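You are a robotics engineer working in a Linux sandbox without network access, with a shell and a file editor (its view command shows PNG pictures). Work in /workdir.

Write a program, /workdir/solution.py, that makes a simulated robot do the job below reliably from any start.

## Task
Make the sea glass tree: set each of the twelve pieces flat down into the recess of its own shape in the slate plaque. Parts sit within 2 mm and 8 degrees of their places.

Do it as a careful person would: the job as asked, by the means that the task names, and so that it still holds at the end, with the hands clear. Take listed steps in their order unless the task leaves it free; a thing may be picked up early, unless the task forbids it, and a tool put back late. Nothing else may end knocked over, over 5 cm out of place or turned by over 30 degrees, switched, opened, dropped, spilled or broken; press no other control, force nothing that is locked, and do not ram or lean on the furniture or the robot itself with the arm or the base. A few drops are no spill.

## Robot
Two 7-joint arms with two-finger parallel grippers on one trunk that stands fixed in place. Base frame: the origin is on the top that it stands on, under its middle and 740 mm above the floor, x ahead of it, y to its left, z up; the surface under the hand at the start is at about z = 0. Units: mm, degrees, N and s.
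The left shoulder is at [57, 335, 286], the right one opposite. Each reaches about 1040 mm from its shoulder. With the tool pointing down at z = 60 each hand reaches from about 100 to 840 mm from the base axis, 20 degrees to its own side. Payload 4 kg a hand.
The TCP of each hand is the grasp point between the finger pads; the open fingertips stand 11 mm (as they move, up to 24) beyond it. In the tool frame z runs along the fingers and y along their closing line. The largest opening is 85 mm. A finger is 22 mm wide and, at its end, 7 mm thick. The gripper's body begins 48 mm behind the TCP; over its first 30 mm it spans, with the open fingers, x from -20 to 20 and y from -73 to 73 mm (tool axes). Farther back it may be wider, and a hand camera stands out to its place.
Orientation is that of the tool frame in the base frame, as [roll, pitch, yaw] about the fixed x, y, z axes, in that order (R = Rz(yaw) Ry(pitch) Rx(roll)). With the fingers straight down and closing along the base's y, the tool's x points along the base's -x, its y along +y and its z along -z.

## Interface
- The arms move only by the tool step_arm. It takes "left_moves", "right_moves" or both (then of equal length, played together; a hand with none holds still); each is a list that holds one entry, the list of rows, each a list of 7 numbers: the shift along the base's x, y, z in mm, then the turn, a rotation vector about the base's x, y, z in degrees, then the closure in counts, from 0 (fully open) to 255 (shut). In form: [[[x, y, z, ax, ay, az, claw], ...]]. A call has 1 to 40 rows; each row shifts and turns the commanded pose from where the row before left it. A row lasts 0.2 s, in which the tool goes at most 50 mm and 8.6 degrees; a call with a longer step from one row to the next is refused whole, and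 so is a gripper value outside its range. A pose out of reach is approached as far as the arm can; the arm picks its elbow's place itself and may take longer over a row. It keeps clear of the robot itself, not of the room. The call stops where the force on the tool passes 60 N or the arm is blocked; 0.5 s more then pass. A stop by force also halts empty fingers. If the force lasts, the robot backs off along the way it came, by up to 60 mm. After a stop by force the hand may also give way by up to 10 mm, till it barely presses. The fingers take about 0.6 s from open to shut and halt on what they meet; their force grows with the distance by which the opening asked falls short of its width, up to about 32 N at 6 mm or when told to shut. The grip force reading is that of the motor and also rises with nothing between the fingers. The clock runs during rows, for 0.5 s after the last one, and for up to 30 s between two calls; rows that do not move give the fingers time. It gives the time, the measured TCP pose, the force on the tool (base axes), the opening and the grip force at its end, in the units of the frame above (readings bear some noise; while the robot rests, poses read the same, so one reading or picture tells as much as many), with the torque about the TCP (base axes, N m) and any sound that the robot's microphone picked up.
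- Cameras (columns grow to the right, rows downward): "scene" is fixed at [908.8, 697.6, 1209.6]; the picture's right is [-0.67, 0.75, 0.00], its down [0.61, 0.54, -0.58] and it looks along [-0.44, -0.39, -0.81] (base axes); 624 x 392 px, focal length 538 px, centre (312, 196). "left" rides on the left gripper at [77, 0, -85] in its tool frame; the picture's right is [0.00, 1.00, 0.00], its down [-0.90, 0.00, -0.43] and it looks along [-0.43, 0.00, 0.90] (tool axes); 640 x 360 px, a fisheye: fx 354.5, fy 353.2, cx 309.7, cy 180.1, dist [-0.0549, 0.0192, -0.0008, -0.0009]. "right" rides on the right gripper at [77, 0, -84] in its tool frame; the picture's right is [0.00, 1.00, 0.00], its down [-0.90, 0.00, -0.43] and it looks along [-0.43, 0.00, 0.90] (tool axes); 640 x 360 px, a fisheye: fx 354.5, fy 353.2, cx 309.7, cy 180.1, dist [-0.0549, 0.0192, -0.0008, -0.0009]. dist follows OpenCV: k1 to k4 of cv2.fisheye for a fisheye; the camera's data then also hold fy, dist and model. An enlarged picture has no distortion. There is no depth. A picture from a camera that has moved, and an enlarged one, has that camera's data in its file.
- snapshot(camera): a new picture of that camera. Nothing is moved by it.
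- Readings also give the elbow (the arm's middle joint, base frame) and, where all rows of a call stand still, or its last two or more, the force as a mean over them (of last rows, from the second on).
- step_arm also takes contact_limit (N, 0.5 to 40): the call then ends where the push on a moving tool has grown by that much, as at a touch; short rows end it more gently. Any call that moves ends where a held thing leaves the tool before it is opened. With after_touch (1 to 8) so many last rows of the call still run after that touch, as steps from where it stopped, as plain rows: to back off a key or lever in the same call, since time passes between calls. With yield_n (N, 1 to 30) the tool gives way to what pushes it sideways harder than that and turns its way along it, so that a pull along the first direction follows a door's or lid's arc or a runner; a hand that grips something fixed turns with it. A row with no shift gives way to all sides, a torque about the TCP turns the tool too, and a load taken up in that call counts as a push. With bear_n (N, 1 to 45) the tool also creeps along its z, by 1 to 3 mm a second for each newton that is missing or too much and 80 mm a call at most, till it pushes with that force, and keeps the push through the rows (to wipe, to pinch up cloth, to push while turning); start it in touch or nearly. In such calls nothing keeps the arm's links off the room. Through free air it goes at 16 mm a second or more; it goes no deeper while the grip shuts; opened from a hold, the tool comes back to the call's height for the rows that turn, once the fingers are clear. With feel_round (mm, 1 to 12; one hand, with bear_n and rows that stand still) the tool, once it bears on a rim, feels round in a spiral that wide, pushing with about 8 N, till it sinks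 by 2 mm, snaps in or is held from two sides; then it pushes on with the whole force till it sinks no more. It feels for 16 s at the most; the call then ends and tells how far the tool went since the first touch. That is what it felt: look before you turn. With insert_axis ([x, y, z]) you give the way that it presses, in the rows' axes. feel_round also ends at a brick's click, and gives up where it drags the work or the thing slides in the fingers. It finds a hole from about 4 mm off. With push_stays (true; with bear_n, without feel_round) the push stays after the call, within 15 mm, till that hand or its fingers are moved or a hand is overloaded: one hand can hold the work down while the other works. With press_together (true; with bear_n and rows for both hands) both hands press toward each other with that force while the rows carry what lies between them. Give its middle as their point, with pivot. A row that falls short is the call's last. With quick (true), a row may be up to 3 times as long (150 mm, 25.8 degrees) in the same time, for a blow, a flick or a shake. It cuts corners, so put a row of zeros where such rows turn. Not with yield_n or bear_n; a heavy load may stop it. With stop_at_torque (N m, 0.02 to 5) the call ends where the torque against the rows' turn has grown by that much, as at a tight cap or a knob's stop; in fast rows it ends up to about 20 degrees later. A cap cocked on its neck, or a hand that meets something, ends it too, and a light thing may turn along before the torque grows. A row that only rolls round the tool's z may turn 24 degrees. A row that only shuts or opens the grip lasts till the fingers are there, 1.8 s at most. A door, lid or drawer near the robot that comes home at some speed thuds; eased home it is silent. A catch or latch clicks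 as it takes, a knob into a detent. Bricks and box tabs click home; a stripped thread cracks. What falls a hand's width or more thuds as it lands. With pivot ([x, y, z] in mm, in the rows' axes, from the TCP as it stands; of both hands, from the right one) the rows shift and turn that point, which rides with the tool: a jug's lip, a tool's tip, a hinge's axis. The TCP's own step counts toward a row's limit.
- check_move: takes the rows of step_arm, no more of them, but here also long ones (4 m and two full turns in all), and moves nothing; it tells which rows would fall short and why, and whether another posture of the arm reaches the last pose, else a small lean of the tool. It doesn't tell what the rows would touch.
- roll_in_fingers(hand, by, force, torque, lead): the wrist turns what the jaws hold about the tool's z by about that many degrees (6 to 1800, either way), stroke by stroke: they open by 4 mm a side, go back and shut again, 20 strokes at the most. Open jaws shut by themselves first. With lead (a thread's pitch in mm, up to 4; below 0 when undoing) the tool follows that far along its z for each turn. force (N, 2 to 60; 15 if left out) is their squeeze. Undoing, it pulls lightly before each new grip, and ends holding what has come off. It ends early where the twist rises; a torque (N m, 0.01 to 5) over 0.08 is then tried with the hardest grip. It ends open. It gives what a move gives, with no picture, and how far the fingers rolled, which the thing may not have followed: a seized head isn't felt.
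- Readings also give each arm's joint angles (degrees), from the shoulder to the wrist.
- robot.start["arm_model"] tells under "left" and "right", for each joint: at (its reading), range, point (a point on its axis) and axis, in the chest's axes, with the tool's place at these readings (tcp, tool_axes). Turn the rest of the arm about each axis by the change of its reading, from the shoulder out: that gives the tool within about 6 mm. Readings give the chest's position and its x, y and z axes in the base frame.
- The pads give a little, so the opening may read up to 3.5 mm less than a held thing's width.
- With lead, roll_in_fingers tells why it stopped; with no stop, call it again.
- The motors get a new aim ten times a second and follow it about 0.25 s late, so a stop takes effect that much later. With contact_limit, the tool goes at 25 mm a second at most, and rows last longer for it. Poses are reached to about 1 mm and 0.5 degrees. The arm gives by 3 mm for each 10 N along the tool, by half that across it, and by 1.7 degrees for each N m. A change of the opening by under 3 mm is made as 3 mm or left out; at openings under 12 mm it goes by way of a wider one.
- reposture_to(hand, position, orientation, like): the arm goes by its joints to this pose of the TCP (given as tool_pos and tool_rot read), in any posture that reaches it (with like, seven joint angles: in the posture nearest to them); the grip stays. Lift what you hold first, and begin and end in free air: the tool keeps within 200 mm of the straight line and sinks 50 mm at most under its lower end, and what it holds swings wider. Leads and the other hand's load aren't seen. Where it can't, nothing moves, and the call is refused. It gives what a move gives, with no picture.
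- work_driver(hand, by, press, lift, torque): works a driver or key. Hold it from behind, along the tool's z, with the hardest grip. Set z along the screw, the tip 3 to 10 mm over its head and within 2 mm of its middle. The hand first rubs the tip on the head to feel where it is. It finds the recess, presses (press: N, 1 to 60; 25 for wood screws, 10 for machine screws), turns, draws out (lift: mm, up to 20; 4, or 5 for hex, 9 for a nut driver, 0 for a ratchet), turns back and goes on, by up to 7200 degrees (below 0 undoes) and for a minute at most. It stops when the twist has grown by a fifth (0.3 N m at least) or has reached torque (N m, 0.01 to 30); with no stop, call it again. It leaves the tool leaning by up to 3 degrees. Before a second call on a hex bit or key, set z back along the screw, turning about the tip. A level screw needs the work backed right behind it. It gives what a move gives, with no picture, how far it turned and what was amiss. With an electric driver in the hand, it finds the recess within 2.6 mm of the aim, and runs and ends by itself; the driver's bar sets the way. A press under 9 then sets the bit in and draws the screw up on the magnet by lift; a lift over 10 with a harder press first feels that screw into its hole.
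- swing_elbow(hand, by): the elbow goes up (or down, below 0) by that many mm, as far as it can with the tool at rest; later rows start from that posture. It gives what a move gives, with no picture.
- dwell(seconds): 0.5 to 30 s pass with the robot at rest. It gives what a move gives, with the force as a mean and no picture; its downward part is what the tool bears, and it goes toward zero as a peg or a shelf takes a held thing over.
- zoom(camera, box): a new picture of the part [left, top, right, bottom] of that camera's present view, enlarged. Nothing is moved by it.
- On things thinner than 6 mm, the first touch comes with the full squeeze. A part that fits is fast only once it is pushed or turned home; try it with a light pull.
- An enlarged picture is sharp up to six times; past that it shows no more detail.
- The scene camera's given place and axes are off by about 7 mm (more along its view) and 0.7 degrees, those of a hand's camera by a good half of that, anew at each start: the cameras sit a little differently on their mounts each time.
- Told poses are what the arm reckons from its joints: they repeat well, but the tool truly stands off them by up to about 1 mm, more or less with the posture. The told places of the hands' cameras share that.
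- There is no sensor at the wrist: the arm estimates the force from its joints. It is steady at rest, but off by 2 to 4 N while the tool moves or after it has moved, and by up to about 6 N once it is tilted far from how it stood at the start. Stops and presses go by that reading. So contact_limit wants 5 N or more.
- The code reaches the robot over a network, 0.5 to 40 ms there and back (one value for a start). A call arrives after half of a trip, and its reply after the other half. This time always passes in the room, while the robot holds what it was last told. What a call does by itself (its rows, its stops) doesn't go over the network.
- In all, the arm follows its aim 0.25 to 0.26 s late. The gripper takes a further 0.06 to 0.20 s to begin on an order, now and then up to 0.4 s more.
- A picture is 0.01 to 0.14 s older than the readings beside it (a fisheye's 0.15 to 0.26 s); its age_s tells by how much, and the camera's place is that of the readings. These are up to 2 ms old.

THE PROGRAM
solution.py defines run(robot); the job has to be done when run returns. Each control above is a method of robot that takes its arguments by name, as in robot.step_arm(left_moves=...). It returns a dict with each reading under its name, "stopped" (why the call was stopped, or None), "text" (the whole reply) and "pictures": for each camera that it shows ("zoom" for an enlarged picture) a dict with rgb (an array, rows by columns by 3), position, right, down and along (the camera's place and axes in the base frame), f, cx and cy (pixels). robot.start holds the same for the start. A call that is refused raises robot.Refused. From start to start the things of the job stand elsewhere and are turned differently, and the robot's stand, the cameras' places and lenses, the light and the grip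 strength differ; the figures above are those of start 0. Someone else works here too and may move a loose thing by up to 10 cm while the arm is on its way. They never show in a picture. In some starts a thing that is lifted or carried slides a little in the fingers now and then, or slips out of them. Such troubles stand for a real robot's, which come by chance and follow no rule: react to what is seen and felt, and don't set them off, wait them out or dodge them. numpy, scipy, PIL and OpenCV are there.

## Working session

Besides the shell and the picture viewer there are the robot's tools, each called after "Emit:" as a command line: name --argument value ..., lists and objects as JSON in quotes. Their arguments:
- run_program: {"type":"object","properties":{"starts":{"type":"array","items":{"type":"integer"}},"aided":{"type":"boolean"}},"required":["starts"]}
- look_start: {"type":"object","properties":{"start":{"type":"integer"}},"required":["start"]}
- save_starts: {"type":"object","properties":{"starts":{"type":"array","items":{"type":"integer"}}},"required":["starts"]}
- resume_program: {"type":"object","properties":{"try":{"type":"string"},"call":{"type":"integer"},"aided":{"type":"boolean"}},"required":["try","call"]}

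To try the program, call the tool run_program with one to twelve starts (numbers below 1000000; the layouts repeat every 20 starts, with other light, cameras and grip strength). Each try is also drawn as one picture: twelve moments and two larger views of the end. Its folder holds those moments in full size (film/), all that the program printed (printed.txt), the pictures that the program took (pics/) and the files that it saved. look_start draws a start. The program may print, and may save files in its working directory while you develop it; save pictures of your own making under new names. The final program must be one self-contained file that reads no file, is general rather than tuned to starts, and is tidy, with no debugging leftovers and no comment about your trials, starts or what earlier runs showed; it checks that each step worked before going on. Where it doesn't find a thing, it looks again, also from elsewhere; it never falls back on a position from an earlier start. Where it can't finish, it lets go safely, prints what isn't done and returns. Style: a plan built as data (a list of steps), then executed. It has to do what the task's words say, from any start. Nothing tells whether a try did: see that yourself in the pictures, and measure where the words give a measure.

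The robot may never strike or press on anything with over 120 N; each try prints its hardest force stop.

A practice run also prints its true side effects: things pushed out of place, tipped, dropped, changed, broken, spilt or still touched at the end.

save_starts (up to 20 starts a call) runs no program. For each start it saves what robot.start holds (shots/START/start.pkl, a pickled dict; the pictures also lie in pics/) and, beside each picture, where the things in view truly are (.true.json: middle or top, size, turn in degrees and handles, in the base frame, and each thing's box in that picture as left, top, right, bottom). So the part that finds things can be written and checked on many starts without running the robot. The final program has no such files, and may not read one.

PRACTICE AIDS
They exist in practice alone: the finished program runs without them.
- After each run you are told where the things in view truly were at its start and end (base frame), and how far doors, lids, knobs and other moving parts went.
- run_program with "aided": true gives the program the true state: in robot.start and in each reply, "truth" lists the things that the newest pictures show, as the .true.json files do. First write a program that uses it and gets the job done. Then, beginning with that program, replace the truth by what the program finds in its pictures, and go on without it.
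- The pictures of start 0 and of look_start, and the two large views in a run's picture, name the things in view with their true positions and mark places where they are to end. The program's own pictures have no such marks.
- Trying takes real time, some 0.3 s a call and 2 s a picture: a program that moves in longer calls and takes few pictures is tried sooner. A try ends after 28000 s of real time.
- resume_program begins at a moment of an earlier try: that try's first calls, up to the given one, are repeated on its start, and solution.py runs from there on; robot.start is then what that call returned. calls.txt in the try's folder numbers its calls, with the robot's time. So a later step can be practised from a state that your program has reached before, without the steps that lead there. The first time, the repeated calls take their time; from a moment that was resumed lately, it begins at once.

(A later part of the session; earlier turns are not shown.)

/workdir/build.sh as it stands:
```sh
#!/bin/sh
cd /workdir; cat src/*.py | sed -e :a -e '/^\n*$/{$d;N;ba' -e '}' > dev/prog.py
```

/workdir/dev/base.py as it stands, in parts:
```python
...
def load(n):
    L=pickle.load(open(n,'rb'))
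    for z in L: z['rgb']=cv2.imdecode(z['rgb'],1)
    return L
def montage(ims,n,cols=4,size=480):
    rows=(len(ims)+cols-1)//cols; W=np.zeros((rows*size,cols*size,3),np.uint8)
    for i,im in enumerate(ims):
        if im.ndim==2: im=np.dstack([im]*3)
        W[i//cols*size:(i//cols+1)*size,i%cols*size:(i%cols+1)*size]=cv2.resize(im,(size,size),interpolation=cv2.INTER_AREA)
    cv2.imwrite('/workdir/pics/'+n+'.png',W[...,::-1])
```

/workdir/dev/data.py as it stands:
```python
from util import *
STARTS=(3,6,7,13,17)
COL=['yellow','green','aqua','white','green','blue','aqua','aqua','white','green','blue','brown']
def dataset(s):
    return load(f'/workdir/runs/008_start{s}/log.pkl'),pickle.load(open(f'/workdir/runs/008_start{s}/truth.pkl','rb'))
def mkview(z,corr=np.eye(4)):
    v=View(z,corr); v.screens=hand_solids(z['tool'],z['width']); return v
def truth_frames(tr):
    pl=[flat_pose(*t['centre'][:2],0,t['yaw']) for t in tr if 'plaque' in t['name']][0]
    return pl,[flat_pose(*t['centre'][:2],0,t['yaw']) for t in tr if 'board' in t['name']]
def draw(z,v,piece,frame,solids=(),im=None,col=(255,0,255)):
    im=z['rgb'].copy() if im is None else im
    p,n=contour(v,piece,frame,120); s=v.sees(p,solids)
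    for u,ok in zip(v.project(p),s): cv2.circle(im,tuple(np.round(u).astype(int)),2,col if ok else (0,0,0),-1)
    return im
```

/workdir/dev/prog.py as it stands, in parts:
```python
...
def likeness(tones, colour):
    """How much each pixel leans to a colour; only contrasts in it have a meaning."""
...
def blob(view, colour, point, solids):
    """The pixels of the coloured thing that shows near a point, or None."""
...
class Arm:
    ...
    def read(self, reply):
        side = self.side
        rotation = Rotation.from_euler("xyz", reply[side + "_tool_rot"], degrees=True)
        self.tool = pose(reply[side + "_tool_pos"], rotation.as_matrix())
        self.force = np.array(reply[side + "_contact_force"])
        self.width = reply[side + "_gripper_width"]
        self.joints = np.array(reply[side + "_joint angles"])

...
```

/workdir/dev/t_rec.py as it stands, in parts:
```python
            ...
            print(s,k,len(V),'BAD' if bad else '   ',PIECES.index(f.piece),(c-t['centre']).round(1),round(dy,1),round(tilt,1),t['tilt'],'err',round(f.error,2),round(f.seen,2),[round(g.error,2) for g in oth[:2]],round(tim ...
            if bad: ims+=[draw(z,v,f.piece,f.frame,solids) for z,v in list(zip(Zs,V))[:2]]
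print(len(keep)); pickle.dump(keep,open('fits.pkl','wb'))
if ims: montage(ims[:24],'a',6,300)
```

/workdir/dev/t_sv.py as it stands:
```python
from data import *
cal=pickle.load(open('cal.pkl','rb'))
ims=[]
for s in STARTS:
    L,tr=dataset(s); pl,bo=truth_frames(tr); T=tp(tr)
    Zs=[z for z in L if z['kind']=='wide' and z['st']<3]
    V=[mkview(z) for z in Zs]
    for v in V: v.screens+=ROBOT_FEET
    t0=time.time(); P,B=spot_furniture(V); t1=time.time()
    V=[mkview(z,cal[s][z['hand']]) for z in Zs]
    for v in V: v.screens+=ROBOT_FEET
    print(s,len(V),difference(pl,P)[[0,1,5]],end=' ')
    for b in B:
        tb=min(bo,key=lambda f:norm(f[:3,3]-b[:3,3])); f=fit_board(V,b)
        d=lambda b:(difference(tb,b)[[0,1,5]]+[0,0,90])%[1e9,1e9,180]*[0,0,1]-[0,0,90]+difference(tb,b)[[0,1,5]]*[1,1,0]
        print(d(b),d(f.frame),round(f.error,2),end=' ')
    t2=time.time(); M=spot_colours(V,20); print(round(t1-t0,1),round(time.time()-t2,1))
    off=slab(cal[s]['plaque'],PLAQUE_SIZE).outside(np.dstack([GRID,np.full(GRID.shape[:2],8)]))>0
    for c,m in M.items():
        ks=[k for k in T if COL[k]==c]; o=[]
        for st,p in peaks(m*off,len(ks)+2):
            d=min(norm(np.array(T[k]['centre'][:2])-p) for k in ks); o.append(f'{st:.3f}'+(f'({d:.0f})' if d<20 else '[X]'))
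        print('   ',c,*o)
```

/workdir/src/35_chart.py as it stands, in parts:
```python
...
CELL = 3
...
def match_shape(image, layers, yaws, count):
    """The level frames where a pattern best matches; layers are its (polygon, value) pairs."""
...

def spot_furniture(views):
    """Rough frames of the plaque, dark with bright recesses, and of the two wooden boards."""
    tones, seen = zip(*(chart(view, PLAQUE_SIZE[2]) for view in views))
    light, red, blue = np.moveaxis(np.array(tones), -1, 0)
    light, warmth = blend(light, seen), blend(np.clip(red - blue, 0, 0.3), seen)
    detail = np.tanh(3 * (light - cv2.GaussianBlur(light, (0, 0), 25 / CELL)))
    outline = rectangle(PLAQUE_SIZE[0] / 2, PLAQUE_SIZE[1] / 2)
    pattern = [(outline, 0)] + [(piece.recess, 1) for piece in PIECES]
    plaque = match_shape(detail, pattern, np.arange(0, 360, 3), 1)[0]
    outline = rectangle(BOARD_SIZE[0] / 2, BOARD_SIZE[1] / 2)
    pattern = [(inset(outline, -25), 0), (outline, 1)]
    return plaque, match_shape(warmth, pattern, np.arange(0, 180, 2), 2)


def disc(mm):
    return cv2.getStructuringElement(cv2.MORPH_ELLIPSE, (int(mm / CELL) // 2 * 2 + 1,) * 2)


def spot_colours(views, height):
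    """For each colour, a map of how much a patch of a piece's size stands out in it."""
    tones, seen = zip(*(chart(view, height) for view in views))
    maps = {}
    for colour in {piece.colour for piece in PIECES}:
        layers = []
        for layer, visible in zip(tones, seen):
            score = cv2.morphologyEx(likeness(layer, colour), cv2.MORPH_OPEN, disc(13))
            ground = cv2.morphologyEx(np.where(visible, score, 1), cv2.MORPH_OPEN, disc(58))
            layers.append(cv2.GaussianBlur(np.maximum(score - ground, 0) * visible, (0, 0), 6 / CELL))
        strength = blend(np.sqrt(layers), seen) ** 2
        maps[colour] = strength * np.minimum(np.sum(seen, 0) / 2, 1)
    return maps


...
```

View /workdir/pics/a.png

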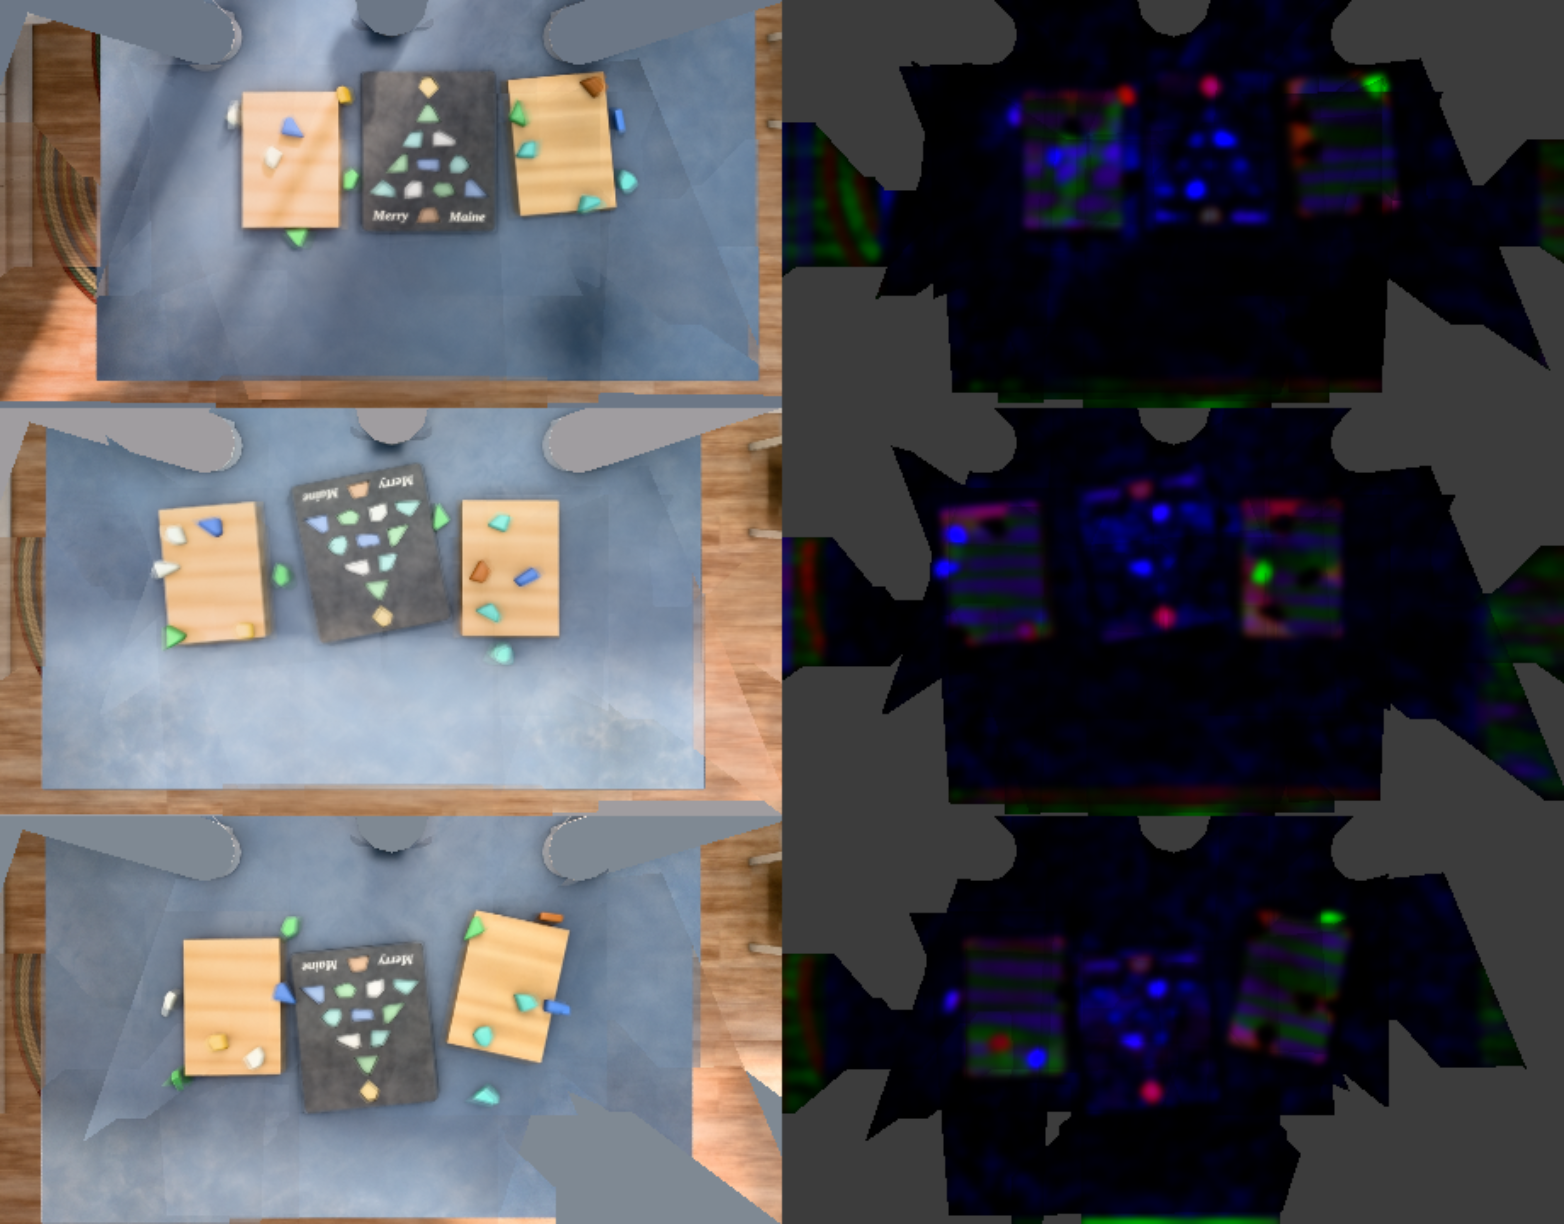

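```bash
cd /workdir && python3 - <<'E'
s=open('src/35_chart.py').read()
s=s.replace('''def spot_furniture(views):
    """Rough frames of the plaque, dark with bright recesses, and of the two wooden boards."""
''','''def table_cells(warmth):
    """The cells within the hull of the largest cool-toned region."""
    labels = ndimage.label(ndimage.binary_opening(warmth < 0.1, iterations=4))[0]
    cells = np.argwhere(labels == np.bincount(labels[labels > 0]).argmax())
    hull = cv2.convexHull(cells[:, ::-1].astype(np.int32))
    return ndimage.binary_erosion(cv2.fillConvexPoly(np.zeros(warmth.shape, np.uint8), hull, 1), iterations=3)


def spot_furniture(views):
    """The table's cells, a rough frame of the dark plaque and those of the two wooden boards."""
''')
s=s.replace('''    return plaque, match_shape(warmth, pattern, np.arange(0, 180, 2), 2)
''','''    table = table_cells(np.where(np.any(seen, 0), warmth, 1))
    return table, plaque, match_shape(warmth * table, pattern, np.arange(0, 180, 2), 2)
''')
a=s.index('            score = cv2.morphologyEx(likeness'); b=s.index('        strength = blend')
s=s[:a]+'''            score = likeness(layer, colour)
            score = np.where(visible, score, np.median(score[visible]))
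            score = np.clip(60 + 340 * score, 0, 255).astype(np.uint8)
            ground = cv2.dilate(cv2.medianBlur(score, 75 // CELL // 2 * 2 + 1), disc(48))
            excess = cv2.subtract(cv2.morphologyEx(score, cv2.MORPH_OPEN, disc(10)), ground) / 340
            layers.append(cv2.GaussianBlur(excess, (0, 0), 6 / CELL))
'''+s[b:]
open('src/35_chart.py','w').write(s)
E
./build.sh; cd dev; sed -i 's/P,B=spot_furniture/tab,P,B=spot_furniture/; s/m\*off/m*off*tab/' t_sv.py; python3 t_sv.py
```

```text
3 12 [2. 1. 0.] [-3. -1.  1.] [-0.    0.53  0.31] 0.32 [2. 0. 0.] [ 0.05  1.25 -0.01] 0.26 3.1 2.6
    blue 0.229(4) 0.216(7) 0.046[X] 0.029[X]
    white 0.148(4) 0.130(4) 0.079[X] 0.064[X]
    aqua 0.200(4) 0.171(10) 0.168(5) 0.016[X] 0.016[X]
    green 0.300(6) 0.283(4) 0.277(7) 0.045[X] 0.019[X]
    brown 0.214(7) 0.043[X] 0.036[X]
    yellow 0.112(6) 0.034[X] 0.019[X]
6 12 [-2.  0.  0.] [ 1. -5. -1.] [-0.19  0.58  0.2 ] 0.32 [ 1.  7. -2.] [ 0.8   0.42 -0.23] 0.34 2.8 2.4
    blue 0.197(4) 0.190(4) 0.051[X] 0.016[X]
    white 0.213(4) 0.194(8) 0.074[X] 0.061[X]
    aqua 0.138(2) 0.120(4) 0.115(6) 0.024[X] 0.010[X]
    green 0.283(2) 0.261(5) 0.234(10) 0.065[X] 0.033[X]
    brown 0.161(6) 0.016[X] 0.009[X]
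    yellow 0.089(1) 0.047[X] 0.023[X]
7 12 [-1. -1.  1.] [-1.  4.  1.] [ 0.73  0.31 -0.4 ] 0.34 [2. 0. 0.] [0.89 0.66 0.05] 0.2 2.8 2.5
    blue 0.278(4) 0.266(4) 0.033[X] 0.031[X]
    white 0.226(5) 0.209(10) 0.056[X] 0.043[X]
    aqua 0.132(4) 0.106(4) 0.096(7) 0.007[X] 0.005[X]
    green 0.295(5) 0.266(5) 0.246(8) 0.025[X] 0.023[X]
    brown 0.187(2) 0.033[X] 0.023[X]
    yellow 0.059(7) 0.022[X] 0.022[X]
13 10 [-2. -2.  1.] [ 0.  0. -1.] [-0.66 -0.79 -0.48] 0.33 [-1. -3.  0.] [-1.15 -0.05 -0.18] 0.29 2.5 2.0
    blue 0.274(4) 0.222(1) 0.061[X] 0.026[X]
    white 0.262(2) 0.207(9) 0.055[X] 0.042[X]
    aqua 0.162(8) 0.129(9) 0.126(6) 0.019[X] 0.013[X]
    green 0.295(7) 0.275(2) 0.273(4) 0.018[X] 0.016[X]
    brown 0.183(4) 0.024[X] 0.024[X]
    yellow 0.066(4) 0.020[X] 0.019[X]
17 12 [1. 4. 2.] [-1.  0.  0.] [-0.96  1.27  0.01] 0.24 [4. 4. 1.] [-0.19  1.12 -0.01] 0.36 2.8 2.4
    blue 0.226(4) 0.221(8) 0.045[X] 0.035[X]
    white 0.266(6) 0.241(1) 0.061[X] 0.058[X]
    aqua 0.175(2) 0.173(3) 0.128(6) 0.033[X] 0.024[X]
    green 0.305(4) 0.302(1) 0.260(2) 0.037[X] 0.034[X]
    brown 0.188(3) 0.024[X] 0.015[X]
    yellow 0.078(7) 0.033[X] 0.024[X]
```

```bash
cd /workdir/dev; sed -i "s/if bad: ims+=\[draw(z,v,f.piece,f.frame,solids) for z,v in list(zip(Zs,V))\[:2\]\]/if bad and f.error>.22: ims+=[draw(z,v,f.piece,f.frame,solids) for z,v in zip(Zs,V)]/; s/montage(ims\[:24\],'a',6,300)/montage(ims[:24],'a',4,380)/" t_rec.py; python3 t_rec.py >/dev/null
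```

```text
(no output)
```

View /workdir/pics/a.png

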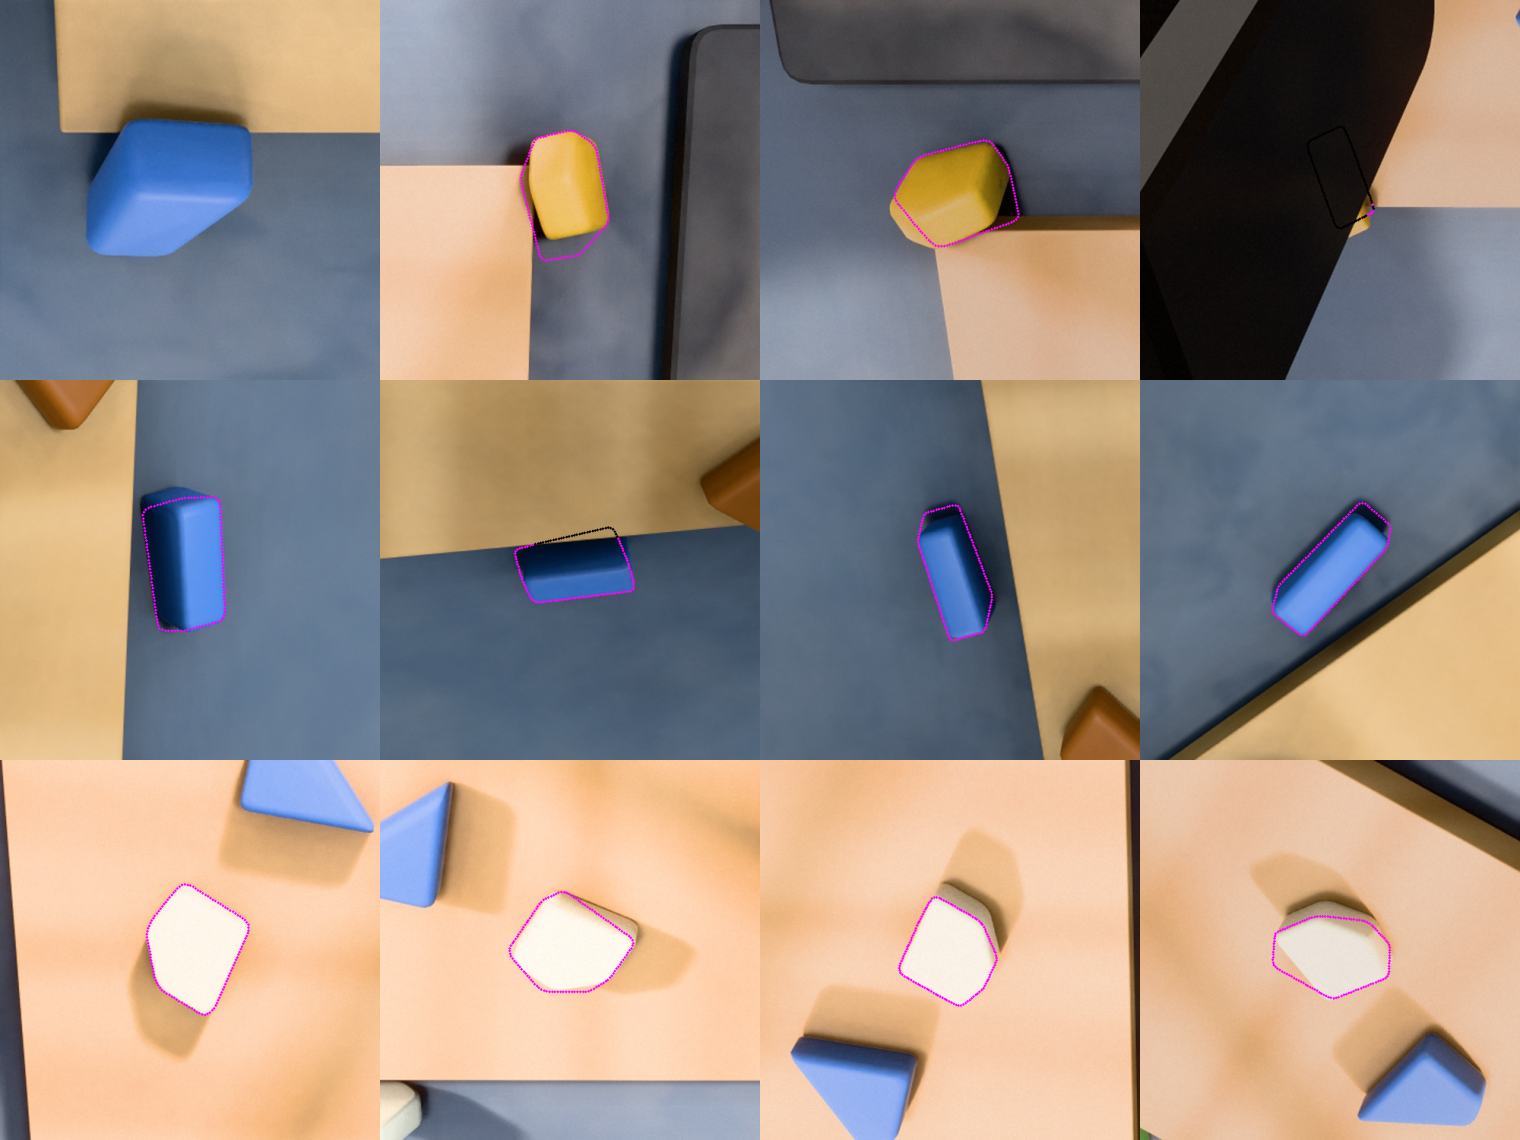

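```bash
cd /workdir/dev; cat > t_blob.py <<'E'
from data import *
cal=pickle.load(open('cal.pkl','rb'))
ims=[]
for s in STARTS:
    L,tr=dataset(s)
    for z in L:
        if z['kind']=='piece' and z['k']==0:
            v=mkview(z,cal[s][z['hand']]); px=blob(v,'yellow',np.array(z['t']['centre']),[])
            im=z['rgb'].copy()
            if px is not None: cv2.polylines(im,[cv2.convexHull(px.astype(np.int32))],True,(255,0,255),2)
            ims.append(im)
montage(ims,'a',6,260)
E
python3 t_blob.py
```

```text
(no output)
```

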